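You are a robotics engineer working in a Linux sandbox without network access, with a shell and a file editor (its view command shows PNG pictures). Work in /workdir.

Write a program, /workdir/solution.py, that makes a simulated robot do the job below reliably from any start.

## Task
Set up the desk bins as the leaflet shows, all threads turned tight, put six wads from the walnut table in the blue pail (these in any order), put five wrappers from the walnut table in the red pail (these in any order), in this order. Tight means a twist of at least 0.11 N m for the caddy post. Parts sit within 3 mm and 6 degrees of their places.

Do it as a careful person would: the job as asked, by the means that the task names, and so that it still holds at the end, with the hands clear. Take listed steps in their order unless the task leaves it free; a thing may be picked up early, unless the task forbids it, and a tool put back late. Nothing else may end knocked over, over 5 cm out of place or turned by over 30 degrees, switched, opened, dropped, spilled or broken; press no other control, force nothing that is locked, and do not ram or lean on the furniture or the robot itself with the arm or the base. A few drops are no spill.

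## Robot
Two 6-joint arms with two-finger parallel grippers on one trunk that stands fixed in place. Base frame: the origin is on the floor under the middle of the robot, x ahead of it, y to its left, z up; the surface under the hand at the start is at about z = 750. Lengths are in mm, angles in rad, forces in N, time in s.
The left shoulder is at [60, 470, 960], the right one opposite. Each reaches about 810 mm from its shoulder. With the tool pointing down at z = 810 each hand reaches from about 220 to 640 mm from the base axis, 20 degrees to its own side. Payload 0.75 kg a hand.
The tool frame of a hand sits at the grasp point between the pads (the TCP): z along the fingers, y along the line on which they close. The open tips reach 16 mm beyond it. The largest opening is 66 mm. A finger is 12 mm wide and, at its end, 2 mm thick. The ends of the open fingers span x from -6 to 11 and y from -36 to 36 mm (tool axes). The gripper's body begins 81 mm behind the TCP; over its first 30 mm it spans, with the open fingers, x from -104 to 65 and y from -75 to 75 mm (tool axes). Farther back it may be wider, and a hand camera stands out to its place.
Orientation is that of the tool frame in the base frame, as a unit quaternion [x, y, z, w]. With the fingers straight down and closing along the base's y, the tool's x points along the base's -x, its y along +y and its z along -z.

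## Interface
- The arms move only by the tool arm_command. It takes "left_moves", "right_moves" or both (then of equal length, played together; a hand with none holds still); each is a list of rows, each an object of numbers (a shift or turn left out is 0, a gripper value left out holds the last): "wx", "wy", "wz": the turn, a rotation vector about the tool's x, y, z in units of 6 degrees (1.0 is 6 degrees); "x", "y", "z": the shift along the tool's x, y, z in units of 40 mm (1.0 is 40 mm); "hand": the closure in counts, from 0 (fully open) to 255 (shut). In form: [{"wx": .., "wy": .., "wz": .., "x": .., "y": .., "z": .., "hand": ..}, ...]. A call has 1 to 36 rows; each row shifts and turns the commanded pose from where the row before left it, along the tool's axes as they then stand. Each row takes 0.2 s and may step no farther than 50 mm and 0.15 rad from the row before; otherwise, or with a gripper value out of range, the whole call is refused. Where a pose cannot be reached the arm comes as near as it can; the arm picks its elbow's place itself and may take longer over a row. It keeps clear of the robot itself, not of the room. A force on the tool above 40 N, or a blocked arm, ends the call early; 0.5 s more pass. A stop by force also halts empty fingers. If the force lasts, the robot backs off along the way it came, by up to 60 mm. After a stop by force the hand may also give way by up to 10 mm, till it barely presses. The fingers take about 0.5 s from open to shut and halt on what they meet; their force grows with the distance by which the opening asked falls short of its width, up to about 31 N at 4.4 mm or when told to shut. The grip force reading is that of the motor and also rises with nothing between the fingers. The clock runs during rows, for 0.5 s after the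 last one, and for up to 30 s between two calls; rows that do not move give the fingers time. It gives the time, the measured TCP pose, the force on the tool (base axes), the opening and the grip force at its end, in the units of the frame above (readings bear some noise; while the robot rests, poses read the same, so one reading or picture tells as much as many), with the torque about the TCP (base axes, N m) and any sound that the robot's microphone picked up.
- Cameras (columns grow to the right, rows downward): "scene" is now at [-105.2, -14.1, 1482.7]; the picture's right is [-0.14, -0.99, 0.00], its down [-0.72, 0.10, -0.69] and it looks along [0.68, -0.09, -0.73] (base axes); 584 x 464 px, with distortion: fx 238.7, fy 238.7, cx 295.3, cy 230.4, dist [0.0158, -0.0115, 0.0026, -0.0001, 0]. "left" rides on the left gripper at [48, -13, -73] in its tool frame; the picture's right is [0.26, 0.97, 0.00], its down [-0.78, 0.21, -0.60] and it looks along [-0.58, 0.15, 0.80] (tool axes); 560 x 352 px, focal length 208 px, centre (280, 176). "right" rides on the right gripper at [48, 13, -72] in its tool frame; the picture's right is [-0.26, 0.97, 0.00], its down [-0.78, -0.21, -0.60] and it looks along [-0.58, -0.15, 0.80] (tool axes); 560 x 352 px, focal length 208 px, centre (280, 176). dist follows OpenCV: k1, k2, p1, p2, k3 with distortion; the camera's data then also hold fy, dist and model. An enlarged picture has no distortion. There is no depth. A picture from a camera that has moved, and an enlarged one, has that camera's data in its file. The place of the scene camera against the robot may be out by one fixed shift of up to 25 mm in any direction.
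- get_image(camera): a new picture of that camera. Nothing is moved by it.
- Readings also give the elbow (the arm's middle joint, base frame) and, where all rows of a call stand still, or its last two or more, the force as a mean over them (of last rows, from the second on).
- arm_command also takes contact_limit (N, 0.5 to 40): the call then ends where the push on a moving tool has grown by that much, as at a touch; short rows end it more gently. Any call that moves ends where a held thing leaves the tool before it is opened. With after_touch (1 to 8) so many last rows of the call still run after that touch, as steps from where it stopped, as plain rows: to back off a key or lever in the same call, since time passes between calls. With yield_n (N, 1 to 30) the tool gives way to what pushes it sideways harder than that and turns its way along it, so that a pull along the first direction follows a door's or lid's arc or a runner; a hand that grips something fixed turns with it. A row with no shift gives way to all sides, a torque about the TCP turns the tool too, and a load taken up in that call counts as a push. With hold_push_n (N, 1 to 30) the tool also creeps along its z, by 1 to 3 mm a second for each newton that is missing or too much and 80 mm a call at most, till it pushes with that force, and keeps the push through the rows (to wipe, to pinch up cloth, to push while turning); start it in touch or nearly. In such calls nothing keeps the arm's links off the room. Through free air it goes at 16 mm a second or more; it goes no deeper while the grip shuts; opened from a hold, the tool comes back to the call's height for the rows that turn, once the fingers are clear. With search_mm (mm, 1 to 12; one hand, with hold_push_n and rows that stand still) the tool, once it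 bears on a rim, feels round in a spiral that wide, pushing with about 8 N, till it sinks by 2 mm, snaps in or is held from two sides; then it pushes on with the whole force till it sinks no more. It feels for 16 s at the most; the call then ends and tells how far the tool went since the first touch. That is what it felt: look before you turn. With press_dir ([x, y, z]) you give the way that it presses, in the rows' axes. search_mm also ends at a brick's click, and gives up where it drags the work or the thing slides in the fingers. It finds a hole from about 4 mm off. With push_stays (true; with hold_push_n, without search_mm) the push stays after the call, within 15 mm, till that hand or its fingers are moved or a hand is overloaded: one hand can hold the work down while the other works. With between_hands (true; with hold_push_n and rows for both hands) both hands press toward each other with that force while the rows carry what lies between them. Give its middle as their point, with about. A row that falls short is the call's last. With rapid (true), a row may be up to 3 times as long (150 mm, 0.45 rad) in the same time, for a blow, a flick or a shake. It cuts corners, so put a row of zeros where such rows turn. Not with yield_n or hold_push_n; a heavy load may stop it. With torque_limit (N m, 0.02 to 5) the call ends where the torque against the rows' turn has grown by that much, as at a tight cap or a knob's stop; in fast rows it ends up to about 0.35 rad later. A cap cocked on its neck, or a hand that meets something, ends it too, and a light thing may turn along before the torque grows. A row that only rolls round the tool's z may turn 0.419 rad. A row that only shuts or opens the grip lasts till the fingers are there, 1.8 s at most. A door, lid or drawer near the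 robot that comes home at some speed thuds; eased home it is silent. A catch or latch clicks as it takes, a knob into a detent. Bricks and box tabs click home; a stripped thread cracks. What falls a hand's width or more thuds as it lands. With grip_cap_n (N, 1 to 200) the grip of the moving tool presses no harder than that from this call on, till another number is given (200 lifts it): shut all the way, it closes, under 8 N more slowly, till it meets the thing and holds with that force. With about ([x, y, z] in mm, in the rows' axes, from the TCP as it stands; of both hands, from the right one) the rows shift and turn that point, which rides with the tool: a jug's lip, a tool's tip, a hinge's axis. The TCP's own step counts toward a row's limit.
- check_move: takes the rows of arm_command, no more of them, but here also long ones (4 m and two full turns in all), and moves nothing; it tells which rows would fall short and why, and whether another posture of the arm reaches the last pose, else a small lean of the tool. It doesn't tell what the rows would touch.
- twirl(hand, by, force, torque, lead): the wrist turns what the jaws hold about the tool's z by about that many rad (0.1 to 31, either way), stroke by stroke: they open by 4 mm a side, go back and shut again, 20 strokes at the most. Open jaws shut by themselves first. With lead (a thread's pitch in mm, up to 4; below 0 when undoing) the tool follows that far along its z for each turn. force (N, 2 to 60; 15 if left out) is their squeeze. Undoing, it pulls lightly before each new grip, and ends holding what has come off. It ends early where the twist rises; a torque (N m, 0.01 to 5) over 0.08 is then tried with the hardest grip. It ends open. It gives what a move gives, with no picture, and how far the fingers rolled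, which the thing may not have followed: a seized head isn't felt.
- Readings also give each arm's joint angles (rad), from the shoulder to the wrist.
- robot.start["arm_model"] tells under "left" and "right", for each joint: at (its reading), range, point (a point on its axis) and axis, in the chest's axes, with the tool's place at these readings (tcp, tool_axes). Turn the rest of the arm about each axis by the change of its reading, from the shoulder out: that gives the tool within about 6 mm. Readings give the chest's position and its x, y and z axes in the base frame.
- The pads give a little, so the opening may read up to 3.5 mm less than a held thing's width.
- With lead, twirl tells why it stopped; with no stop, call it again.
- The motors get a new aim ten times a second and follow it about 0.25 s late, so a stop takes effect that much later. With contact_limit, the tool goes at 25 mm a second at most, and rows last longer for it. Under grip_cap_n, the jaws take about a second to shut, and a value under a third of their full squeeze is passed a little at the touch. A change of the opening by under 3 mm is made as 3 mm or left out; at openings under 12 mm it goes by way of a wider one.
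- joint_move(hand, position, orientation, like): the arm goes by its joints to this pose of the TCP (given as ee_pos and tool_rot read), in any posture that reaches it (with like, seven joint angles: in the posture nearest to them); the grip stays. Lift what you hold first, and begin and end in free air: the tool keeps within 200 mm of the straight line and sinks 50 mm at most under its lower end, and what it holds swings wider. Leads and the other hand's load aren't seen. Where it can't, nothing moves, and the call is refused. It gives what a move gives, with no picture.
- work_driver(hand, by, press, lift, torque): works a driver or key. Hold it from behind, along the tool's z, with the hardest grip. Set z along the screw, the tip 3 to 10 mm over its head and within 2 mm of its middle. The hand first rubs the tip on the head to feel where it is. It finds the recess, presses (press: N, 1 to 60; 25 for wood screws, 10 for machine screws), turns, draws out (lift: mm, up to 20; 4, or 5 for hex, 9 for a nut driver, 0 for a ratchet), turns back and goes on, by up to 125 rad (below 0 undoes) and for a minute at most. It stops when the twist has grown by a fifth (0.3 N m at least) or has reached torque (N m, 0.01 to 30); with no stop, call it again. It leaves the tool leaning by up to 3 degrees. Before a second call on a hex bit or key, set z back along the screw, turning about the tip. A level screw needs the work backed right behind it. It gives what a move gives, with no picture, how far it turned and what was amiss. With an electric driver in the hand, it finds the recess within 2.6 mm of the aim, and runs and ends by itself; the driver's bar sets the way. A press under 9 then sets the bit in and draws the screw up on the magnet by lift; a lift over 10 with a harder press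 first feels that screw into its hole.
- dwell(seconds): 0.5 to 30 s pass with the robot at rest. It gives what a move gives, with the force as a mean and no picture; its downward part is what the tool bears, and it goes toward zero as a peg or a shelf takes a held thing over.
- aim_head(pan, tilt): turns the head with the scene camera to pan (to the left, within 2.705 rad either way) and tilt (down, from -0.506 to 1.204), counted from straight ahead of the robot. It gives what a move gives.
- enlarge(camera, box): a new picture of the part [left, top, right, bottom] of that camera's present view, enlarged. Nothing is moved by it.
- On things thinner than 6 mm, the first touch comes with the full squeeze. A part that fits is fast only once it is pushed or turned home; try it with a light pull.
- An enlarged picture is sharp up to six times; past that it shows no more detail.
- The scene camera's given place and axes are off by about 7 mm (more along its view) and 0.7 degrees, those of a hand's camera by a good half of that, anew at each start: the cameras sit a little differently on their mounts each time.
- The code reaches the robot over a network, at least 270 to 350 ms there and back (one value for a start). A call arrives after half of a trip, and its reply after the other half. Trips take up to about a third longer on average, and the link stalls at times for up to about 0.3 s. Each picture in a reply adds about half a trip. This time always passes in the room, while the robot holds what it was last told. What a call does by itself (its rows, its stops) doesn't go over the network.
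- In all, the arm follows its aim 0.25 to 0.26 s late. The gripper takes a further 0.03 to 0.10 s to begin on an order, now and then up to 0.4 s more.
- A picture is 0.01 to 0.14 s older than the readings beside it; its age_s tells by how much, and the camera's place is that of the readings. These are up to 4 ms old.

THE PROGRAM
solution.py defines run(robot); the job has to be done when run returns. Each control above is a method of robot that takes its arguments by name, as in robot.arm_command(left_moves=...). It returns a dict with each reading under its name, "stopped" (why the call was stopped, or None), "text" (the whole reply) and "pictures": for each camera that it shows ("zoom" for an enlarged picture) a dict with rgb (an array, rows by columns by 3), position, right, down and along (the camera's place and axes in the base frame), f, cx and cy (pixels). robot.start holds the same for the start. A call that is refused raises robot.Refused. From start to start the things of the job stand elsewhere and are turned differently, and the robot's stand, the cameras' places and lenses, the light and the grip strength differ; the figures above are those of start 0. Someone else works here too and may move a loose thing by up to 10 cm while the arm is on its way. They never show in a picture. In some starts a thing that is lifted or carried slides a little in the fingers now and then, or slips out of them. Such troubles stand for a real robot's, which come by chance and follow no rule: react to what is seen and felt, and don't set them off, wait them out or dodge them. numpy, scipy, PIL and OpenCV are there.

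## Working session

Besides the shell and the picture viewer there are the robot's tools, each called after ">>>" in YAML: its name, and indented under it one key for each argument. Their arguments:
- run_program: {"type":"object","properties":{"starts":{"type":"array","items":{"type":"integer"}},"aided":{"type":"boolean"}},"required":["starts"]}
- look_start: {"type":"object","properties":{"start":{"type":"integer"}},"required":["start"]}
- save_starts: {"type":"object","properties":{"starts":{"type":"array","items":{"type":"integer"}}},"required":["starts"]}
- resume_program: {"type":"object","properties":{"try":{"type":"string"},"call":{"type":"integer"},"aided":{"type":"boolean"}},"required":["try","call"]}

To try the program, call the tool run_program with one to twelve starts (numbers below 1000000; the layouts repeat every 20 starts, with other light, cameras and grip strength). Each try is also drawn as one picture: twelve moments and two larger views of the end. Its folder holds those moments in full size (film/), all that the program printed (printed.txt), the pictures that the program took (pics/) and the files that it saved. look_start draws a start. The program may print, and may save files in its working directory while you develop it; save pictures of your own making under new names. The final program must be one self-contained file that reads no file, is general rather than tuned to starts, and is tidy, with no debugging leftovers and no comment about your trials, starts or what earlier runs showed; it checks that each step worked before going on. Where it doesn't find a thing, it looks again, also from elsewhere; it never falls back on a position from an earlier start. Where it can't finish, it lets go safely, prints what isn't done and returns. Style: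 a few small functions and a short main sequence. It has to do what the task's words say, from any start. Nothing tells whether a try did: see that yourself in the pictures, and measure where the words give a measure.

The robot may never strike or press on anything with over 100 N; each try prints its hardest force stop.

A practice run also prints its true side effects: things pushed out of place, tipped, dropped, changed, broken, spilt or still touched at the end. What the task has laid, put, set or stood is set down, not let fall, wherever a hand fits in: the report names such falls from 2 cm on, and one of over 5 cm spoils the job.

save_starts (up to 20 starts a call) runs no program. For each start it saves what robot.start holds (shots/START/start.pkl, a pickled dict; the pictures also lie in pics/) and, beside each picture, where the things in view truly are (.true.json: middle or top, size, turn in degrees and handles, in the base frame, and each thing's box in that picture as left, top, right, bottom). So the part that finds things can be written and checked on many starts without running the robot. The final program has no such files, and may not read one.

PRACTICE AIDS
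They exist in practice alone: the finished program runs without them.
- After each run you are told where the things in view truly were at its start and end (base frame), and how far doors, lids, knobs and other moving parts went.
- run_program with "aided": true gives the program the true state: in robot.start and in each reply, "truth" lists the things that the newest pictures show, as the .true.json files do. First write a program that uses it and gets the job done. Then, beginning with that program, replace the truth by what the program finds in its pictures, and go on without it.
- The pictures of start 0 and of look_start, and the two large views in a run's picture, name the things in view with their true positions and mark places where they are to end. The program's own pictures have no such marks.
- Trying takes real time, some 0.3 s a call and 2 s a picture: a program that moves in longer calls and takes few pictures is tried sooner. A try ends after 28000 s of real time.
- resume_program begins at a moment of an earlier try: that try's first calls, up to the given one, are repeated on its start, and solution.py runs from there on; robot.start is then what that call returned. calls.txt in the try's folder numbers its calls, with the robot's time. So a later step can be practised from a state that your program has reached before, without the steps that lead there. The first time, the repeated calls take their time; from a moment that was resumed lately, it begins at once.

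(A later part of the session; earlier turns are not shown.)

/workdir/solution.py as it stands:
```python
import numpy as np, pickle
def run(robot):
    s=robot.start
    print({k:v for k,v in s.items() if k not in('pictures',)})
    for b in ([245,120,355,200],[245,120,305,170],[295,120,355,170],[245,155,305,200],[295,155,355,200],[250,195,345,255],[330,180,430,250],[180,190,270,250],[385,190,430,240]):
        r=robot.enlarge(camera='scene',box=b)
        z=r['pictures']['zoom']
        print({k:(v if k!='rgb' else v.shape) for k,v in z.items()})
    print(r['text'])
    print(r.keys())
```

View /workdir/runs/001_start0/pics/001_zoom.png

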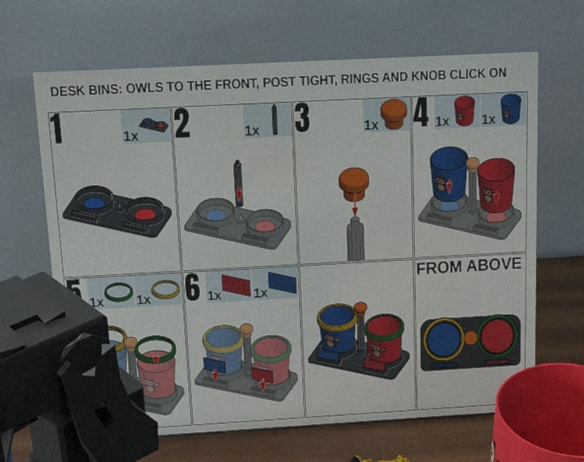

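View /workdir/runs/001_start0/pics/002_zoom.png

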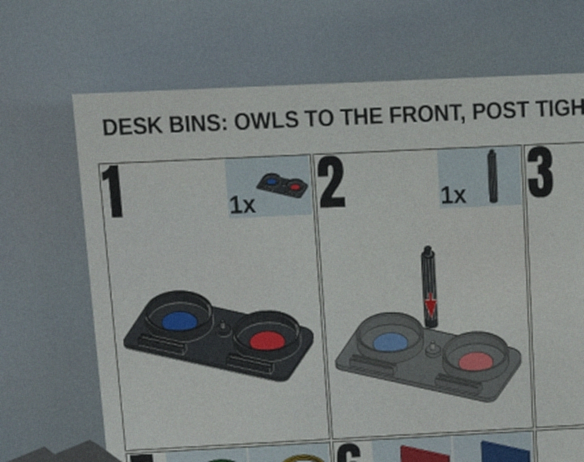

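View /workdir/runs/001_start0/pics/003_zoom.png

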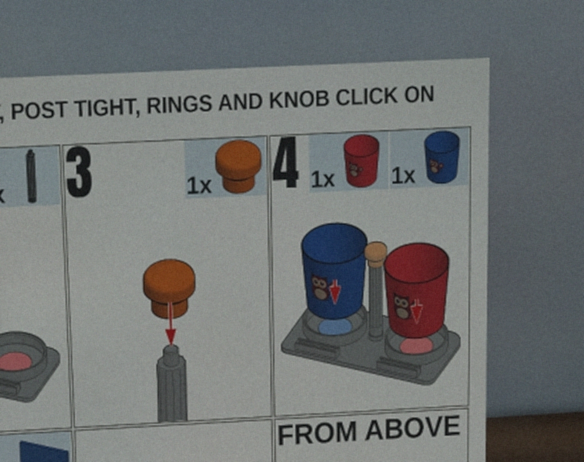

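View /workdir/runs/001_start0/pics/006_zoom.png

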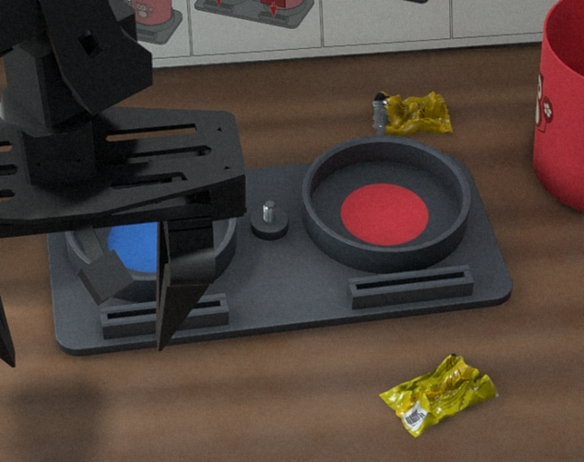

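View /workdir/runs/001_start0/film.png

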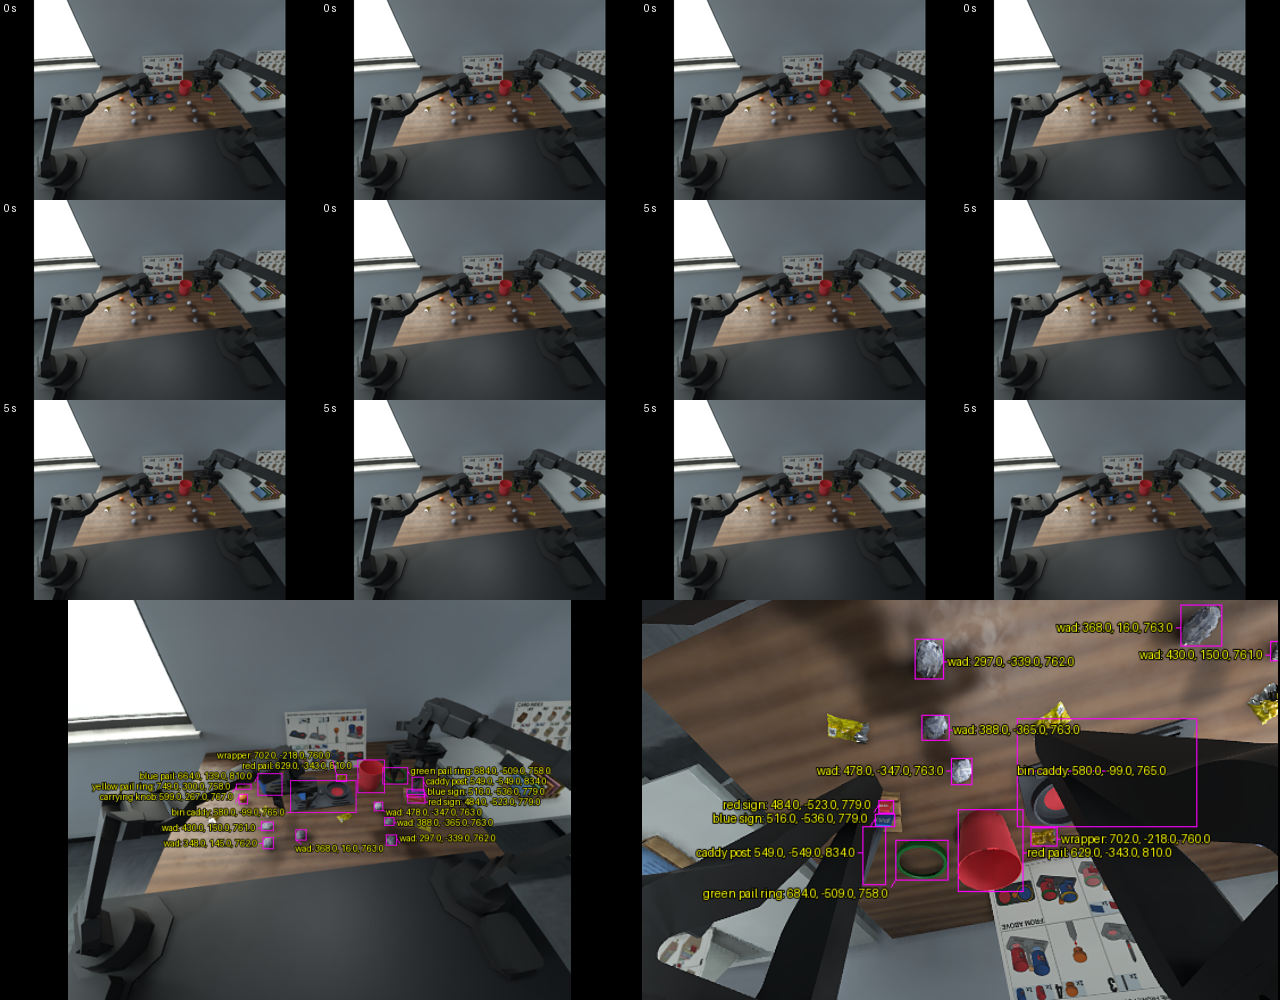

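```bash
cd /workdir; cat > /tmp/a.py <<'E'
import pickle,json,numpy as np,cv2
ims=[]
for s in range(20):
    d=pickle.load(open(f'shots/{s}/start.pkl','rb'))
    print('---',s,d['left_ee_pos'],d['right_ee_pos'],d['chest position'],d['head pan, tilt'],d['pictures']['scene']['position'], d['pictures']['scene']['f'],d['pictures']['left']['f'])
    T={}
    for c in('scene','left','right'):
        for t in json.load(open(f'shots/{s}/pics/000_{c}.true.json'))['things']:
            T[(t['name'],tuple(t['centre']))]=t
    for t in T.values():
        if t['name'] not in('wad',): print('  ',t['name'],t['centre'],t['size'],t['yaw'],t['tilt'])
    print('   wads',[t['centre'][:2] for t in T.values() if t['name']=='wad'])
    ims.append(d['pictures']['scene']['rgb'][80:360,60:540])
for k in range(2):
    cv2.imwrite(f'/tmp/m{k}.png',np.vstack([np.hstack(ims[k*10+i*2:k*10+i*2+2]) for i in range(5)])[:,:,::-1])
E
python3 /tmp/a.py
```

```text
--- 0 [350.4, 25.4, 958.5] [325.2, -313.4, 1070.1] [0.1, 0.2, 960.0] [-0.138, 0.813] [-105.2  -14.1 1482.7] 238.7 208.5
   bin caddy [580.0, -99.0, 765.0] [300.0, 148.0, 30.0] -88.0 0
   blue pail [664.0, 139.0, 810.0] [116.0, 116.0, 120.0] 90.0 0
   blue sign [516.0, -536.0, 779.0] [70.0, 4.0, 42.0] -112.0 0
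   red pail [629.0, -343.0, 810.0] [116.0, 116.0, 120.0] 171.0 0
   red sign [484.0, -523.0, 779.0] [70.0, 4.0, 42.0] -112.0 0
   caddy post [549.0, -549.0, 834.0] [22.0, 22.0, 152.0] 68.0 0
   carrying knob [599.0, 267.0, 767.0] [40.0, 40.0, 34.0] -85.0 0
   yellow pail ring [749.0, 300.0, 758.0] [126.0, 126.0, 16.0] -24.0 0
   green pail ring [684.0, -509.0, 758.0] [126.0, 126.0, 16.0] 98.0 0
   wrapper [702.0, -218.0, 760.0] [59.0, 40.0, 20.0] 90.0 0
   wads [[388.0, -365.0], [368.0, 16.0], [478.0, -347.0], [297.0, -339.0], [430.0, 150.0], [348.0, 145.0]]
--- 1 [283.5, 54.7, 1054.5] [430.5, -409.4, 1000.1] [0.1, -0.1, 960.0] [-0.084, 0.969] [-116.9   -7.5 1467.7] 295.2 208.5
   bin caddy [630.0, -91.0, 765.0] [300.0, 148.0, 30.0] -87.0 0
   blue pail [647.0, 147.0, 810.0] [116.0, 116.0, 120.0] 8.0 0
   blue sign [504.0, -569.0, 779.0] [70.0, 4.0, 42.0] -84.0 0
   red pail [660.0, -368.0, 810.0] [116.0, 116.0, 120.0] 101.0 0
   red sign [470.0, -573.0, 779.0] [70.0, 4.0, 42.0] -84.0 0
   caddy post [539.0, -565.0, 834.0] [22.0, 22.0, 152.0] 96.0 0
   carrying knob [424.0, 258.0, 767.0] [40.0, 40.0, 34.0] 85.0 0
   yellow pail ring [739.0, 331.0, 758.0] [126.0, 126.0, 16.0] -157.0 0
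   green pail ring [767.0, -543.0, 758.0] [126.0, 126.0, 16.0] 145.0 0
   wrapper [468.0, 175.0, 760.0] [59.0, 40.0, 20.0] 178.0 0
   wads [[474.0, -65.0], [375.0, -2.0], [491.0, -144.0], [420.0, 357.0], [477.0, -444.0], [393.0, -548.0]]
--- 2 [287.6, -12.1, 1016.6] [332.7, -329.3, 1134.8] [-0.1, 0.2, 960.1] [-0.11, 0.979] [-118.2   -9.9 1466.6] 294.0 208.5
   bin caddy [536.0, -160.0, 765.0] [300.0, 148.0, 30.0] -90.0 0
   blue pail [643.0, 77.0, 810.0] [116.0, 116.0, 120.0] 6.0 0
   blue sign [451.0, -562.0, 779.0] [70.0, 4.0, 42.0] -86.0 0
   red pail [632.0, -403.0, 810.0] [116.0, 116.0, 120.0] -87.0 0
   red sign [416.0, -565.0, 779.0] [70.0, 4.0, 42.0] -86.0 0
   caddy post [486.0, -560.0, 834.0] [22.0, 22.0, 152.0] 94.0 0
   carrying knob [436.0, 371.0, 767.0] [40.0, 40.0, 34.0] 7.0 0
   yellow pail ring [583.0, 230.0, 758.0] [126.0, 126.0, 16.0] -84.0 0
   green pail ring [702.0, -593.0, 758.0] [126.0, 126.0, 16.0] -126.0 0
   wrapper [321.0, -173.0, 760.0] [68.0, 37.0, 19.0] 150.0 0
   wads [[516.0, 385.0], [308.0, -569.0], [694.0, -207.0], [309.0, 269.0], [429.0, 57.0], [506.0, -373.0]]
--- 3 [321.7, 145.5, 1057.2] [334.5, -111.6, 1018.8] [-0.1, -0.1, 960.2] [0.143, 0.953] [-116.1   13.1 1469.1] 293.7 208.5
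   bin caddy [616.0, 103.0, 765.0] [300.0, 148.0, 30.0] -85.0 0
   blue pail [640.0, 370.0, 810.0] [116.0, 116.0, 120.0] -84.0 0
   blue sign [485.0, -315.0, 779.0] [70.0, 4.0, 42.0] -90.0 0
   red pail [687.0, -163.0, 810.0] [116.0, 116.0, 120.0] -101.0 0
   red sign [450.0, -315.0, 779.0] [70.0, 4.0, 42.0] -90.0 0
   caddy post [520.0, -315.0, 834.0] [22.0, 22.0, 152.0] 90.0 0
   carrying knob [576.0, 491.0, 767.0] [40.0, 40.0, 34.0] -90.0 0
   yellow pail ring [767.0, 570.0, 758.0] [126.0, 126.0, 16.0] -134.0 0
   green pail ring [687.0, -332.0, 758.0] [126.0, 126.0, 16.0] -107.0 0
   wrapper [448.0, 513.0, 760.0] [68.0, 37.0, 19.0] -126.0 0
   wads [[535.0, 302.0], [294.0, 55.0], [569.0, -139.0], [387.0, 314.0], [435.0, 398.0], [274.0, -313.0]]
--- 4 [285.9, 35.7, 1062.2] [357.8, -215.0, 1019.5] [-0.0, 0.0, 960.0] [0.103, 0.993] [-119.3    9.1 1465.5] 237.4 208.5
   bin caddy [576.0, -62.0, 765.0] [300.0, 148.0, 30.0] 78.0 0
   blue pail [616.0, 179.0, 810.0] [116.0, 116.0, 120.0] -95.0 0
   blue sign [469.0, -429.0, 779.0] [70.0, 4.0, 42.0] -90.0 0
   red pail [603.0, -310.0, 810.0] [116.0, 116.0, 120.0] -94.0 0
   red sign [434.0, -429.0, 779.0] [70.0, 4.0, 42.0] -90.0 0
   caddy post [504.0, -429.0, 834.0] [22.0, 22.0, 152.0] 90.0 0
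   carrying knob [520.0, 459.0, 767.0] [40.0, 40.0, 34.0] 32.0 0
   yellow pail ring [763.0, 373.0, 758.0] [126.0, 126.0, 16.0] -18.0 0
   green pail ring [718.0, -512.0, 758.0] [126.0, 126.0, 16.0] 29.0 0
   wrapper [393.0, -113.0, 760.0] [59.0, 40.0, 20.0] 159.0 0
   wads [[495.0, 191.0], [411.0, -18.0], [346.0, -344.0], [265.0, -23.0], [388.0, 165.0], [466.0, -323.0]]
--- 5 [331.0, 254.4, 1044.4] [340.4, -89.1, 1018.3] [0.0, -0.1, 960.0] [0.136, 0.733] [ -99.8   14.8 1491.1] 252.2 208.5
   bin caddy [514.0, 153.0, 765.0] [300.0, 148.0, 30.0] -85.0 0
   blue pail [628.0, 412.0, 810.0] [116.0, 116.0, 120.0] -114.0 0
   blue sign [377.0, -298.0, 779.0] [70.0, 4.0, 42.0] -112.0 0
   red pail [602.0, -98.0, 810.0] [116.0, 116.0, 120.0] -178.0 0
   red sign [345.0, -285.0, 779.0] [70.0, 4.0, 42.0] -112.0 0
   caddy post [410.0, -311.0, 834.0] [22.0, 22.0, 152.0] 68.0 0
   carrying knob [511.0, 457.0, 767.0] [40.0, 40.0, 34.0] -2.0 0
   yellow pail ring [669.0, 640.0, 758.0] [126.0, 126.0, 16.0] 74.0 0
   green pail ring [730.0, -356.0, 758.0] [126.0, 126.0, 16.0] 54.0 0
   wrapper [727.0, -219.0, 760.0] [67.0, 38.0, 20.0] 16.0 0
   wads [[424.0, 503.0], [683.0, 131.0], [301.0, -116.0], [409.0, -102.0], [374.0, 84.0], [280.0, 174.0]]
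--- 6 [350.6, 33.3, 1017.4] [347.4, -330.0, 1123.1] [0.1, -0.1, 960.2] [-0.182, 0.97] [-118.2  -16.3 1467.5] 305.8 208.5
   bin caddy [537.0, -57.0, 765.0] [300.0, 148.0, 30.0] -89.0 0
   blue pail [599.0, 182.0, 810.0] [116.0, 116.0, 120.0] -94.0 0
   blue sign [424.0, -507.0, 779.0] [70.0, 4.0, 42.0] -109.0 0
   red pail [665.0, -346.0, 810.0] [116.0, 116.0, 120.0] -93.0 0
   red sign [391.0, -496.0, 779.0] [70.0, 4.0, 42.0] -109.0 0
   caddy post [457.0, -518.0, 834.0] [22.0, 22.0, 152.0] 71.0 0
   carrying knob [568.0, 295.0, 767.0] [40.0, 40.0, 34.0] 88.0 0
   yellow pail ring [615.0, 452.0, 758.0] [126.0, 126.0, 16.0] 149.0 0
   green pail ring [673.0, -549.0, 758.0] [126.0, 126.0, 16.0] -168.0 0
   wrapper [361.0, 130.0, 760.0] [68.0, 37.0, 19.0] -18.0 0
   wads [[673.0, -131.0], [409.0, -277.0], [305.0, -287.0], [346.0, 339.0], [272.0, 10.0], [320.0, -168.0]]
--- 7 [283.1, 57.0, 1073.1] [322.6, -264.7, 1056.4] [-0.0, -0.2, 960.0] [-0.119, 1.028] [-122.5  -10.1 1462.4] 238.5 208.5
   bin caddy [610.0, -118.0, 765.0] [300.0, 148.0, 30.0] -90.0 0
   blue pail [613.0, 124.0, 810.0] [116.0, 116.0, 120.0] -83.0 0
   blue sign [416.0, -510.0, 779.0] [70.0, 4.0, 42.0] -65.0 0
   red pail [559.0, -351.0, 810.0] [116.0, 116.0, 120.0] 179.0 0
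   red sign [384.0, -525.0, 779.0] [70.0, 4.0, 42.0] -65.0 0
   caddy post [448.0, -495.0, 834.0] [22.0, 22.0, 152.0] 115.0 0
   carrying knob [292.0, -16.0, 767.0] [40.0, 40.0, 34.0] 162.0 0
   yellow pail ring [744.0, 298.0, 758.0] [126.0, 126.0, 16.0] 163.0 0
   green pail ring [685.0, -541.0, 758.0] [126.0, 126.0, 16.0] 146.0 0
   wrapper [459.0, -158.0, 760.0] [59.0, 40.0, 20.0] -77.0 0
   wads [[371.0, 25.0], [422.0, 138.0], [310.0, -293.0], [392.0, 293.0], [489.0, 64.0], [439.0, -301.0]]
--- 8 [265.1, 114.7, 1083.0] [322.2, -144.1, 1019.2] [0.1, -0.1, 960.0] [0.044, 0.778] [-101.9    4.6 1486.3] 254.4 208.5
   bin caddy [543.0, 66.0, 765.0] [300.0, 148.0, 30.0] -92.0 0
   blue pail [627.0, 370.0, 810.0] [116.0, 116.0, 120.0] -75.0 0
   blue sign [508.0, -359.0, 779.0] [70.0, 4.0, 42.0] -100.0 0
   red pail [672.0, -171.0, 810.0] [116.0, 116.0, 120.0] -88.0 0
   red sign [473.0, -353.0, 779.0] [70.0, 4.0, 42.0] -100.0 0
   caddy post [542.0, -365.0, 834.0] [22.0, 22.0, 152.0] 80.0 0
   carrying knob [519.0, 256.0, 767.0] [40.0, 40.0, 34.0] 97.0 0
   yellow pail ring [689.0, 575.0, 758.0] [126.0, 126.0, 16.0] -68.0 0
   green pail ring [709.0, -332.0, 758.0] [126.0, 126.0, 16.0] -171.0 0
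   wrapper [415.0, 254.0, 760.0] [59.0, 40.0, 20.0] -86.0 0
   wads [[349.0, -28.0], [314.0, -171.0], [385.0, 81.0], [440.0, 399.0], [677.0, 164.0], [451.0, -194.0]]
--- 9 [351.6, 23.7, 1017.1] [269.9, -227.9, 1148.0] [-0.0, -0.0, 959.9] [-0.246, 0.983] [-120.5  -21.6 1466.4] 247.0 208.5
   bin caddy [536.0, -60.0, 765.0] [300.0, 148.0, 30.0] -90.0 0
   blue pail [635.0, 189.0, 810.0] [116.0, 116.0, 120.0] -104.0 0
   blue sign [433.0, -468.0, 779.0] [70.0, 4.0, 42.0] -95.0 0
   red pail [517.0, -298.0, 810.0] [116.0, 116.0, 120.0] -180.0 0
   red sign [398.0, -465.0, 779.0] [70.0, 4.0, 42.0] -95.0 0
   caddy post [468.0, -471.0, 834.0] [22.0, 22.0, 152.0] 85.0 0
   carrying knob [425.0, 330.0, 767.0] [40.0, 40.0, 34.0] -28.0 0
   yellow pail ring [674.0, 392.0, 758.0] [126.0, 126.0, 16.0] 171.0 0
   green pail ring [719.0, -498.0, 758.0] [126.0, 126.0, 16.0] -17.0 0
   wrapper [384.0, -199.0, 760.0] [59.0, 40.0, 20.0] 1.0 0
   wads [[419.0, -94.0], [299.0, 84.0], [252.0, -340.0], [481.0, -569.0], [316.0, -4.0], [412.0, 20.0]]
--- 10 [279.5, 70.7, 1078.7] [310.4, -168.2, 1080.6] [-0.1, -0.2, 959.9] [-0.052, 0.867] [-108.5   -5.2 1477.2] 279.4 208.5
   bin caddy [569.0, -34.0, 765.0] [300.0, 148.0, 30.0] -84.0 0
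   blue pail [620.0, 235.0, 810.0] [116.0, 116.0, 120.0] 38.0 0
   blue sign [350.0, -390.0, 779.0] [70.0, 4.0, 42.0] -75.0 0
   red pail [603.0, -286.0, 810.0] [116.0, 116.0, 120.0] -87.0 0
   red sign [316.0, -399.0, 779.0] [70.0, 4.0, 42.0] -75.0 0
   caddy post [384.0, -381.0, 834.0] [22.0, 22.0, 152.0] 105.0 0
   carrying knob [294.0, 416.0, 767.0] [40.0, 40.0, 34.0] -42.0 0
   yellow pail ring [690.0, 447.0, 758.0] [126.0, 126.0, 16.0] 16.0 0
   green pail ring [594.0, -465.0, 758.0] [126.0, 126.0, 16.0] -36.0 0
   wrapper [470.0, -275.0, 760.0] [59.0, 40.0, 20.0] 2.0 0
   wads [[484.0, 176.0], [354.0, -129.0], [440.0, -117.0], [374.0, 73.0], [293.0, 68.0], [327.0, 335.0]]
--- 11 [352.0, 16.3, 1016.5] [366.3, -326.0, 1091.8] [0.1, -0.0, 959.9] [-0.119, 0.855] [-108.   -11.8 1478.5] 262.3 208.5
   bin caddy [597.0, -102.0, 765.0] [300.0, 148.0, 30.0] -102.0 0
   blue pail [662.0, 147.0, 810.0] [116.0, 116.0, 120.0] -92.0 0
   blue sign [492.0, -552.0, 779.0] [70.0, 4.0, 42.0] -91.0 0
   red pail [748.0, -345.0, 810.0] [116.0, 116.0, 120.0] 3.0 0
   red sign [457.0, -551.0, 779.0] [70.0, 4.0, 42.0] -91.0 0
   caddy post [527.0, -553.0, 834.0] [22.0, 22.0, 152.0] 89.0 0
   carrying knob [491.0, 274.0, 767.0] [40.0, 40.0, 34.0] 58.0 0
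   yellow pail ring [736.0, 311.0, 758.0] [126.0, 126.0, 16.0] 7.0 0
   green pail ring [720.0, -522.0, 758.0] [126.0, 126.0, 16.0] 152.0 0
   wrapper [385.0, -423.0, 760.0] [67.0, 38.0, 20.0] 162.0 0
   wads [[487.0, -441.0], [458.0, -199.0], [481.0, 124.0], [278.0, -391.0], [423.0, -305.0], [324.0, 41.0]]
--- 12 [321.5, 267.3, 1070.9] [349.6, -44.7, 1017.4] [-0.0, 0.0, 960.0] [0.073, 0.81] [-104.2    7.5 1483.1] 268.4 208.5
   bin caddy [548.0, 138.0, 765.0] [300.0, 148.0, 30.0] -86.0 0
   blue pail [610.0, 420.0, 810.0] [116.0, 116.0, 120.0] -93.0 0
   blue sign [444.0, -240.0, 779.0] [70.0, 4.0, 42.0] -83.0 0
   red pail [618.0, -115.0, 810.0] [116.0, 116.0, 120.0] -78.0 0
   red sign [409.0, -244.0, 779.0] [70.0, 4.0, 42.0] -83.0 0
   caddy post [479.0, -236.0, 834.0] [22.0, 22.0, 152.0] 97.0 0
   carrying knob [285.0, 470.0, 767.0] [40.0, 40.0, 34.0] -160.0 0
   yellow pail ring [765.0, 590.0, 758.0] [126.0, 126.0, 16.0] 92.0 0
   green pail ring [593.0, -308.0, 758.0] [126.0, 126.0, 16.0] -9.0 0
   wrapper [339.0, -165.0, 760.0] [67.0, 38.0, 20.0] -6.0 0
   wads [[401.0, 279.0], [300.0, -237.0], [414.0, -1.0], [396.0, 196.0], [669.0, 130.0], [335.0, 253.0]]
--- 13 [345.3, 70.9, 1017.8] [370.4, -191.4, 1018.8] [0.0, -0.0, 960.1] [0.007, 1.037] [-1.2290e+02  7.0000e-01  1.4616e+03] 256.5 208.5
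   bin caddy [532.0, -54.0, 765.0] [300.0, 148.0, 30.0] -92.0 0
   blue pail [544.0, 191.0, 810.0] [116.0, 116.0, 120.0] -90.0 0
   blue sign [408.0, -463.0, 779.0] [70.0, 4.0, 42.0] -107.0 0
   red pail [613.0, -331.0, 810.0] [116.0, 116.0, 120.0] -99.0 0
   red sign [374.0, -453.0, 779.0] [70.0, 4.0, 42.0] -107.0 0
   caddy post [441.0, -473.0, 834.0] [22.0, 22.0, 152.0] 73.0 0
   carrying knob [434.0, 273.0, 767.0] [40.0, 40.0, 34.0] -155.0 0
   yellow pail ring [622.0, 403.0, 758.0] [126.0, 126.0, 16.0] 112.0 0
   green pail ring [682.0, -524.0, 758.0] [126.0, 126.0, 16.0] 27.0 0
   wrapper [324.0, -218.0, 759.0] [66.0, 39.0, 19.0] 81.0 0
   wads [[319.0, 50.0], [669.0, 135.0], [673.0, -120.0], [301.0, 278.0], [403.0, -160.0], [390.0, 16.0]]
--- 14 [269.1, 105.6, 1067.4] [316.2, -157.3, 1089.4] [0.0, -0.0, 960.0] [0.122, 0.803] [-104.1   12.5 1483.8] 260.3 208.5
   bin caddy [573.0, 38.0, 765.0] [300.0, 148.0, 30.0] -92.0 0
   blue pail [645.0, 327.0, 810.0] [116.0, 116.0, 120.0] 91.0 0
   blue sign [438.0, -366.0, 779.0] [70.0, 4.0, 42.0] -84.0 0
   red pail [560.0, -214.0, 810.0] [116.0, 116.0, 120.0] -4.0 0
   red sign [403.0, -370.0, 779.0] [70.0, 4.0, 42.0] -84.0 0
   caddy post [473.0, -362.0, 834.0] [22.0, 22.0, 152.0] 96.0 0
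   carrying knob [350.0, 572.0, 767.0] [40.0, 40.0, 34.0] 28.0 0
   yellow pail ring [599.0, 507.0, 758.0] [126.0, 126.0, 16.0] 136.0 0
   green pail ring [776.0, -393.0, 758.0] [126.0, 126.0, 16.0] -101.0 0
   wrapper [353.0, 361.0, 760.0] [68.0, 37.0, 19.0] -68.0 0
   wads [[300.0, 153.0], [591.0, -398.0], [424.0, -92.0], [416.0, -221.0], [418.0, 202.0], [403.0, 474.0]]
--- 15 [413.5, 276.3, 1042.2] [285.3, -44.6, 1044.4] [0.1, 0.2, 960.0] [0.003, 1.042] [-1.2330e+02  3.0000e-01  1.4613e+03] 238.5 208.5
   bin caddy [541.0, 157.0, 765.0] [300.0, 148.0, 30.0] -91.0 0
   blue pail [634.0, 401.0, 810.0] [116.0, 116.0, 120.0] 177.0 0
   blue sign [433.0, -292.0, 779.0] [70.0, 4.0, 42.0] -95.0 0
   red pail [647.0, -118.0, 810.0] [116.0, 116.0, 120.0] -102.0 0
   red sign [399.0, -288.0, 779.0] [70.0, 4.0, 42.0] -95.0 0
   caddy post [468.0, -295.0, 834.0] [22.0, 22.0, 152.0] 85.0 0
   carrying knob [421.0, 554.0, 767.0] [40.0, 40.0, 34.0] -155.0 0
   yellow pail ring [680.0, 618.0, 758.0] [126.0, 126.0, 16.0] 145.0 0
   green pail ring [614.0, -314.0, 758.0] [126.0, 126.0, 16.0] -69.0 0
   wrapper [512.0, -44.0, 760.0] [67.0, 38.0, 20.0] 173.0 0
   wads [[349.0, 364.0], [485.0, 469.0], [405.0, 88.0], [280.0, -22.0], [423.0, 252.0], [672.0, 170.0]]
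--- 16 [321.9, 146.4, 1018.7] [308.5, -171.3, 1065.8] [-0.1, -0.1, 959.8] [-0.08, 0.894] [-110.6   -7.8 1474.8] 283.3 208.5
   bin caddy [578.0, -4.0, 765.0] [300.0, 148.0, 30.0] -92.0 0
   blue pail [613.0, 228.0, 810.0] [116.0, 116.0, 120.0] -84.0 0
   blue sign [339.0, -352.0, 779.0] [70.0, 4.0, 42.0] -93.0 0
   red pail [612.0, -289.0, 810.0] [116.0, 116.0, 120.0] -5.0 0
   red sign [304.0, -350.0, 779.0] [70.0, 4.0, 42.0] -93.0 0
   caddy post [374.0, -353.0, 834.0] [22.0, 22.0, 152.0] 87.0 0
   carrying knob [460.0, 440.0, 767.0] [40.0, 40.0, 34.0] 117.0 0
   yellow pail ring [780.0, 423.0, 758.0] [126.0, 126.0, 16.0] -106.0 0
   green pail ring [595.0, -478.0, 758.0] [126.0, 126.0, 16.0] -75.0 0
   wrapper [360.0, -214.0, 759.0] [66.0, 39.0, 19.0] 109.0 0
   wads [[332.0, 330.0], [346.0, -442.0], [396.0, 112.0], [337.0, -55.0], [318.0, 238.0], [330.0, 24.0]]
--- 17 [300.7, 186.9, 1113.9] [283.9, -48.9, 1047.7] [0.1, 0.1, 960.0] [-0.014, 0.906] [-1.1140e+02 -1.3000e+00  1.4735e+03] 269.5 208.5
   bin caddy [499.0, 137.0, 765.0] [300.0, 148.0, 30.0] -75.0 0
   blue pail [595.0, 380.0, 810.0] [116.0, 116.0, 120.0] -86.0 0
   blue sign [477.0, -309.0, 779.0] [70.0, 4.0, 42.0] -101.0 0
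   red pail [595.0, -105.0, 810.0] [116.0, 116.0, 120.0] -90.0 0
   red sign [442.0, -302.0, 779.0] [70.0, 4.0, 42.0] -101.0 0
   caddy post [511.0, -315.0, 834.0] [22.0, 22.0, 152.0] 79.0 0
   carrying knob [439.0, 532.0, 767.0] [40.0, 40.0, 34.0] 95.0 0
   yellow pail ring [553.0, 655.0, 758.0] [126.0, 126.0, 16.0] 162.0 0
   green pail ring [620.0, -258.0, 758.0] [126.0, 126.0, 16.0] -91.0 0
   wrapper [442.0, 410.0, 760.0] [59.0, 40.0, 20.0] -102.0 0
   wrapper [299.0, 102.0, 760.0] [59.0, 40.0, 20.0] -12.0 0
   wads [[477.0, -402.0], [422.0, -160.0], [376.0, -280.0], [559.0, 518.0], [360.0, 429.0]]
--- 18 [346.3, 61.6, 1017.5] [347.2, -231.3, 1083.8] [-0.1, -0.2, 960.1] [0.021, 0.953] [-115.4    1.9 1469. ] 267.9 208.5
   bin caddy [560.0, -64.0, 765.0] [300.0, 148.0, 30.0] -92.0 0
   blue pail [631.0, 234.0, 810.0] [116.0, 116.0, 120.0] 83.0 0
   blue sign [445.0, -480.0, 779.0] [70.0, 4.0, 42.0] -77.0 0
   red pail [595.0, -305.0, 810.0] [116.0, 116.0, 120.0] -90.0 0
   red sign [411.0, -487.0, 779.0] [70.0, 4.0, 42.0] -77.0 0
   caddy post [480.0, -472.0, 834.0] [22.0, 22.0, 152.0] 103.0 0
   carrying knob [519.0, 252.0, 767.0] [40.0, 40.0, 34.0] -67.0 0
   yellow pail ring [619.0, 456.0, 758.0] [126.0, 126.0, 16.0] 49.0 0
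   green pail ring [597.0, -489.0, 758.0] [126.0, 126.0, 16.0] -82.0 0
   wrapper [512.0, 158.0, 760.0] [68.0, 37.0, 19.0] 11.0 0
   wads [[426.0, 99.0], [433.0, -66.0], [362.0, 340.0], [283.0, -421.0], [298.0, 70.0], [482.0, -326.0]]
--- 19 [351.6, 17.1, 1017.5] [353.9, -399.0, 1102.4] [0.1, 0.1, 960.1] [-0.161, 0.88] [-110.6  -15.7 1476. ] 288.0 208.5Traceback (most recent call last):
  File "/tmp/a.py", line 9, in <module>
    T[(t['name'],tuple(t['centre']))]=t
                       ~^^^^^^^^^^
KeyError: 'centre'
```

View /tmp/m0.png

```text
The path /tmp/m0.png does not exist. Please provide a valid path.
```

View /tmp/m1.png

```text
The path /tmp/m1.png does not exist. Please provide a valid path.
```

```bash
cd /workdir; cat > /tmp/a.py <<'E'
import pickle,json,numpy as np,cv2
ims=[]
for s in range(20):
    d=pickle.load(open(f'shots/{s}/start.pkl','rb'))
    if s==19:
      for c in('scene','left','right'):
        for t in json.load(open(f'shots/{s}/pics/000_{c}.true.json'))['things']: print(c,t)
    ims.append(d['pictures']['scene']['rgb'][80:360,50:550])
for k in range(2):
    cv2.imwrite(f'/tmp/m{k}.png',np.vstack([np.hstack(ims[k*10+i*2:k*10+i*2+2]) for i in range(5)])[:,:,::-1])
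E
python3 /tmp/a.py | cut -c1-220 | head -24
```

```text
scene {'name': 'bin caddy', 'centre': [549.0, -165.0, 765.0], 'size': [300.0, 148.0, 30.0], 'yaw': -93.0, 'tilt': 0, 'foot_top_z': [750.0, 780.0], 'box': [265, 188, 359, 230]}
scene {'name': 'blue pail', 'centre': [634.0, 78.0, 810.0], 'size': [116.0, 116.0, 120.0], 'yaw': -163.0, 'tilt': 0, 'foot_top_z': [750.0, 870.0], 'box': [223, 163, 252, 211]}
scene {'name': 'blue sign', 'centre': [445.0, -542.0, 779.0], 'size': [70.0, 4.0, 42.0], 'yaw': -100.0, 'tilt': 0, 'foot_top_z': [758.0, 800.0], 'box': [421, 209, 447, 217]}
scene {'name': 'red pail', 'centre': [667.0, -406.0, 810.0], 'size': [116.0, 116.0, 120.0], 'yaw': -78.0, 'tilt': 0, 'foot_top_z': [750.0, 870.0], 'box': [356, 144, 393, 189]}
scene {'name': 'red sign', 'centre': [411.0, -536.0, 779.0], 'size': [70.0, 4.0, 42.0], 'yaw': -100.0, 'tilt': 0, 'foot_top_z': [758.0, 800.0], 'box': [424, 217, 451, 226]}
scene {'name': 'caddy post', 'centre': [480.0, -548.0, 834.0], 'size': [22.0, 22.0, 152.0], 'yaw': 80.0, 'tilt': 0, 'foot_top_z': [758.0, 910.0], 'box': [426, 174, 449, 209]}
scene {'name': 'carrying knob', 'centre': [311.0, 253.0, 767.0], 'size': [40.0, 40.0, 34.0], 'yaw': 12.0, 'tilt': 0, 'foot_top_z': [750.0, 784.0], 'box': [165, 280, 181, 295]}
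scene {'name': 'yellow pail ring', 'centre': [720.0, 292.0, 758.0], 'size': [126.0, 126.0, 16.0], 'yaw': -65.0, 'tilt': 0, 'foot_top_z': [750.0, 766.0], 'box': [163, 178, 195, 203]}
scene {'name': 'green pail ring', 'centre': [664.0, -601.0, 758.0], 'size': [126.0, 126.0, 16.0], 'yaw': -129.0, 'tilt': 0, 'foot_top_z': [750.0, 766.0], 'box': [402, 162, 438, 187]}
scene {'name': 'wad', 'centre': [353.0, -372.0, 762.0], 'size': [46.0, 36.0, 25.0], 'yaw': 125.0, 'tilt': 0, 'foot_top_z': [750.0, 775.0], 'box': [384, 241, 399, 255]}
scene {'name': 'blue pail', 'top': [634.0, 78.0, 754.0], 'size': [80.0, 80.0], 'yaw': -163.0}
scene {'name': 'wad', 'centre': [346.0, -266.0, 763.0], 'size': [43.0, 34.0, 26.0], 'yaw': -19.0, 'tilt': 0, 'foot_top_z': [750.0, 776.0], 'box': [351, 247, 364, 261]}
scene {'name': 'wad', 'centre': [337.0, -587.0, 763.0], 'size': [47.0, 34.0, 26.0], 'yaw': -158.0, 'tilt': 0, 'foot_top_z': [750.0, 776.0], 'box': [454, 236, 470, 251]}
scene {'name': 'wad', 'centre': [490.0, 124.0, 762.0], 'size': [45.0, 36.0, 23.0], 'yaw': -113.0, 'tilt': 0, 'foot_top_z': [750.0, 773.0], 'box': [216, 226, 231, 238]}
scene {'name': 'wad', 'centre': [415.0, -152.0, 763.0], 'size': [42.0, 33.0, 26.0], 'yaw': -15.0, 'tilt': 0, 'foot_top_z': [750.0, 776.0], 'box': [309, 234, 321, 247]}
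scene {'name': 'wrapper', 'centre': [348.0, -488.0, 760.0], 'size': [67.0, 38.0, 20.0], 'yaw': 87.0, 'tilt': 0, 'foot_top_z': [750.0, 770.0], 'box': [416, 240, 442, 252]}
left {'name': 'bin caddy', 'centre': [549.0, -165.0, 765.0], 'size': [300.0, 148.0, 30.0], 'yaw': -93.0, 'tilt': 0, 'foot_top_z': [750.0, 780.0], 'box': [30, 100, 235, 206]}
left {'name': 'blue pail', 'centre': [634.0, 78.0, 810.0], 'size': [116.0, 116.0, 120.0], 'yaw': -163.0, 'tilt': 0, 'foot_top_z': [750.0, 870.0], 'box': [239, 191, 304, 272]}
left {'name': 'blue sign', 'centre': [445.0, -542.0, 779.0], 'size': [70.0, 4.0, 42.0], 'yaw': -100.0, 'tilt': 0, 'foot_top_z': [758.0, 800.0]}
left {'name': 'red pail', 'centre': [667.0, -406.0, 810.0], 'size': [116.0, 116.0, 120.0], 'yaw': -78.0, 'tilt': 0, 'foot_top_z': [750.0, 870.0]}
left {'name': 'red sign', 'centre': [411.0, -536.0, 779.0], 'size': [70.0, 4.0, 42.0], 'yaw': -100.0, 'tilt': 0, 'foot_top_z': [758.0, 800.0]}
left {'name': 'caddy post', 'centre': [480.0, -548.0, 834.0], 'size': [22.0, 22.0, 152.0], 'yaw': 80.0, 'tilt': 0, 'foot_top_z': [758.0, 910.0]}
left {'name': 'carrying knob', 'centre': [311.0, 253.0, 767.0], 'size': [40.0, 40.0, 34.0], 'yaw': 12.0, 'tilt': 0, 'foot_top_z': [750.0, 784.0], 'box': [412, 56, 448, 87]}
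left {'name': 'yellow pail ring', 'centre': [720.0, 292.0, 758.0], 'size': [126.0, 126.0, 16.0], 'yaw': -65.0, 'tilt': 0, 'foot_top_z': [750.0, 766.0], 'box': [319, 222, 368, 257]}
```

View /tmp/m0.png

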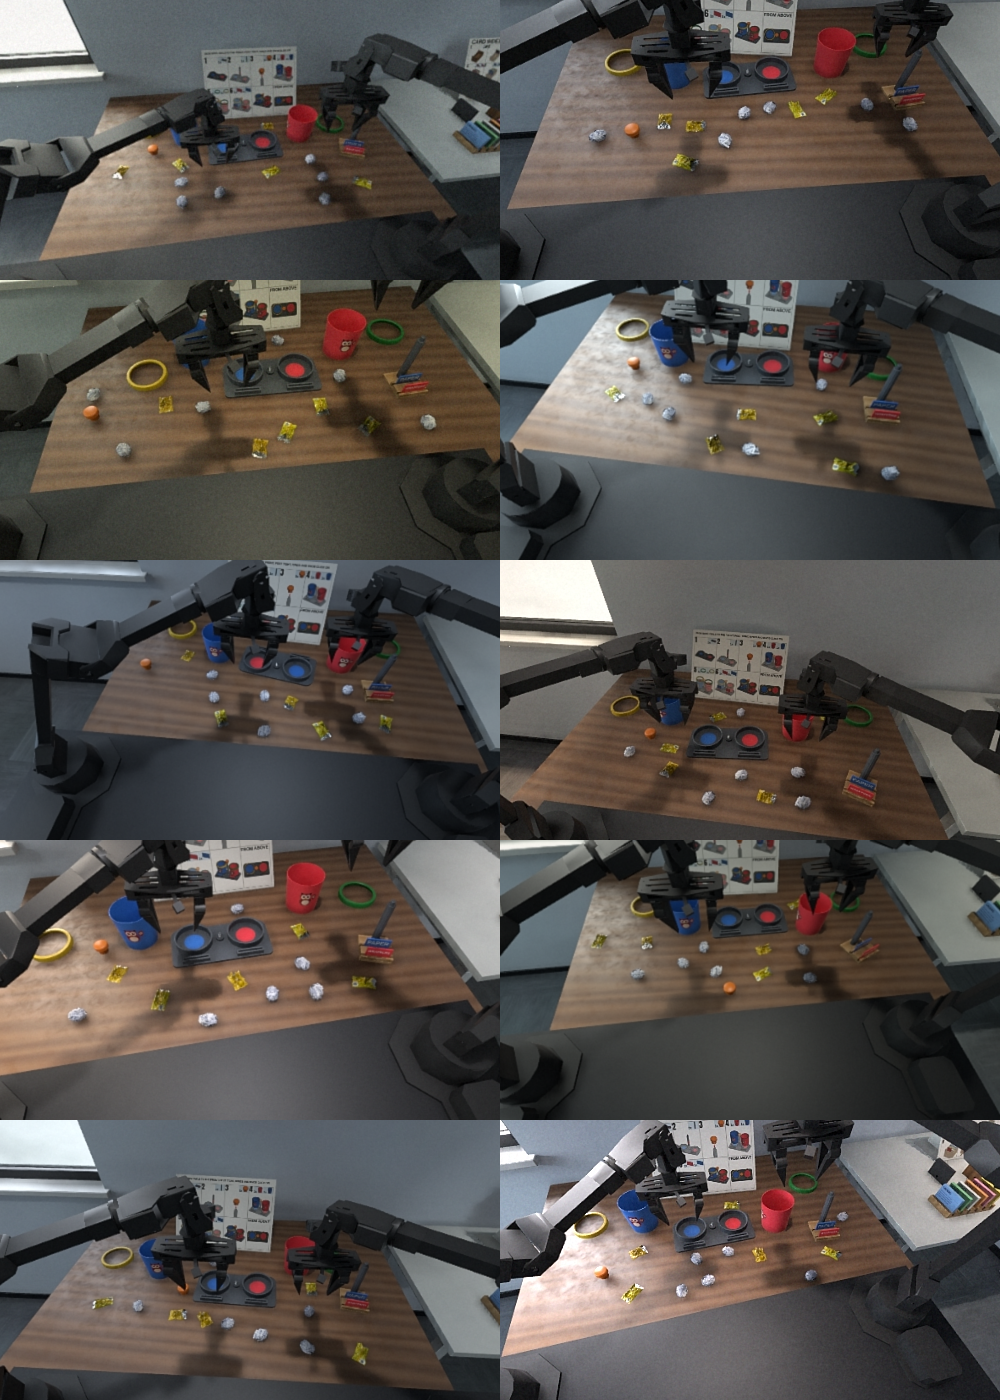

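View /tmp/m1.png

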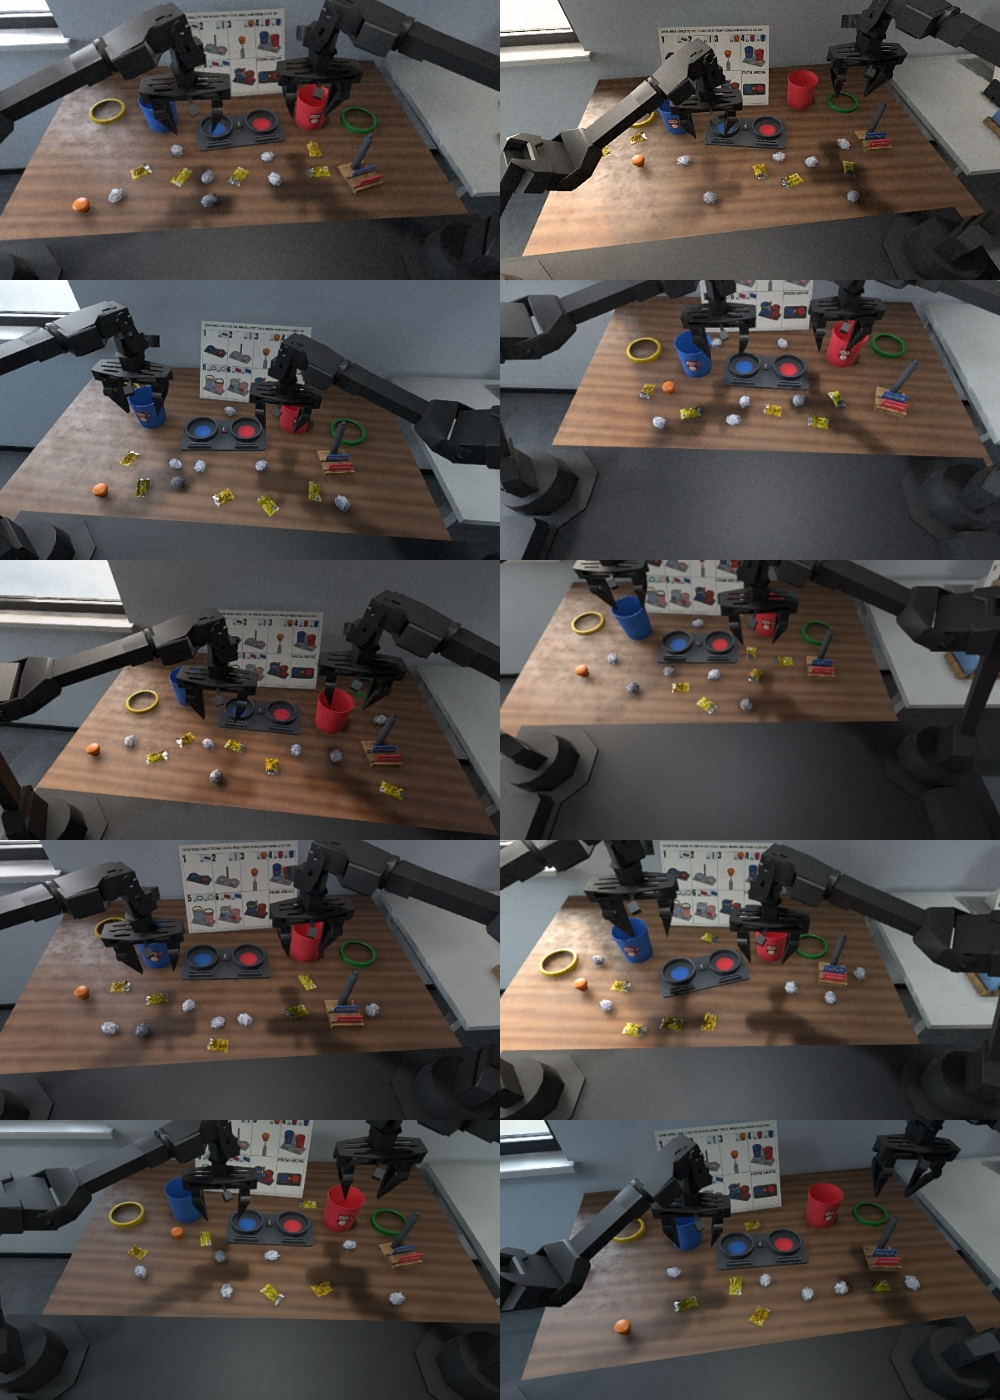

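```bash
cd /workdir; pip list 2>/dev/null | head -40; mkdir -p dev; cat > dev/e1.py <<'E'
import numpy as np, pickle, time
from scipy.spatial.transform import Rotation as Rot
LOG=[]
def down(yaw=0,lean=0,leandir=0):
    R=Rot.from_euler('z',yaw,degrees=True).as_matrix()@np.diag([-1.,1,-1])
    a=np.radians(leandir)
    ax=np.array([np.sin(a),-np.cos(a),0])
    return Rot.from_rotvec(ax*np.radians(lean)).as_matrix()@R
class Arm:
    def __init__(s,robot,side):
        s.robot=robot;s.side=side;s.read(robot.start);s.cp=s.p.copy();s.cR=s.R.copy()
    def read(s,r):
        s.p=np.array(r[s.side+'_ee_pos']);s.R=Rot.from_quat(r[s.side+'_tool_rot']).as_matrix();s.last=r
    def rows(s,p,R,step=35,rstep=.12,hand=None):
        rv=Rot.from_matrix(s.cR.T@R).as_rotvec()
        n=int(max(1,np.ceil(np.linalg.norm(p-s.cp)/step),np.ceil(np.linalg.norm(rv)/rstep)))
        out=[];d=(p-s.cp)/n;Rk=s.cR.copy()
        for k in range(n):
            t=Rk.T@d/40;w=np.degrees(rv/n)/6
            row=dict(x=t[0],y=t[1],z=t[2],wx=w[0],wy=w[1],wz=w[2])
            if hand is not None: row['hand']=hand
            out.append({k:float(v) for k,v in row.items()});Rk=Rk@Rot.from_rotvec(rv/n).as_matrix()
        return out
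    def go(s,p,R=None,hand=None,**kw):
        p=np.array(p,float);R=s.cR if R is None else R
        rows=s.rows(p,R,hand=hand)
        t=time.time()
        r=s.robot.arm_command(**{s.side+'_moves':rows},**kw)
        s.cp=p;s.cR=R;s.read(r)
        print(s.side,len(rows),'cmd',p.round(1),'err',(s.p-p).round(1),'roterr',np.degrees(Rot.from_matrix(s.R@R.T).as_rotvec()).round(2),r['stopped'],'F',r[s.side+'_contact_force'],'t',r['time_s'],'pics',list(r.get('pictures',{})),round(time.time()-t,2))
        return r
def run(robot):
    L=Arm(robot,'left');Rr=Arm(robot,'right')
    r=L.go([350,25,1050],down());print(r['text']);print(r.keys())
    L.go([350,450,1050],down())
    Rr.go([325,-500,1070],down())
    r=robot.aim_head(pan=0,tilt=0.85);print(r['text'])
    r=robot.get_image(camera='scene');print(r['text'])
    for b in ([215,150,345,250],[310,150,440,250],[120,150,250,250]):
        t=time.time();robot.enlarge(camera='scene',box=b);print(time.time()-t)
    for d in ([1,0,0],[1,0,0],[1,0,0],[1,0,0],[2,0,0],[2,0,0],[2,0,0],[-1,0,0],[-1,0,0],[-2,0,0],[-2,0,0],[-2,0,0],[-2,0,0],[0,0,0],[0,0,0],[0,0,2],[0,0,2],[0,0,2],[0,0,-2],[0,0,-2],[0,0,-2],[0,2,0],[0,2,0],[0,2,0],[0,-2,0],[0,-2,0],[0,-2,0]):
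        Rr.go(Rr.cp+d)
    Rr.go([400,-500,1000],down());robot.get_image(camera='right')
    Rr.go([380,-470,900],down(-20));robot.get_image(camera='right')
    Rr.go([380,-470,1000],down(-20))
    Rr.go([450,-150,950],down(0));robot.get_image(camera='right')
    Rr.go([470,-120,850],down(0));robot.get_image(camera='right')
    r=Rr.go([580,-99,900],down(0));print(r['text']);robot.get_image(camera='right')
    r=robot.check_move(right_moves=[dict(x=-2)]);print(r)
    Rr.go([300,-200,1000],down(0))
E
cp dev/e1.py solution.py
```

```text
(no output)
```

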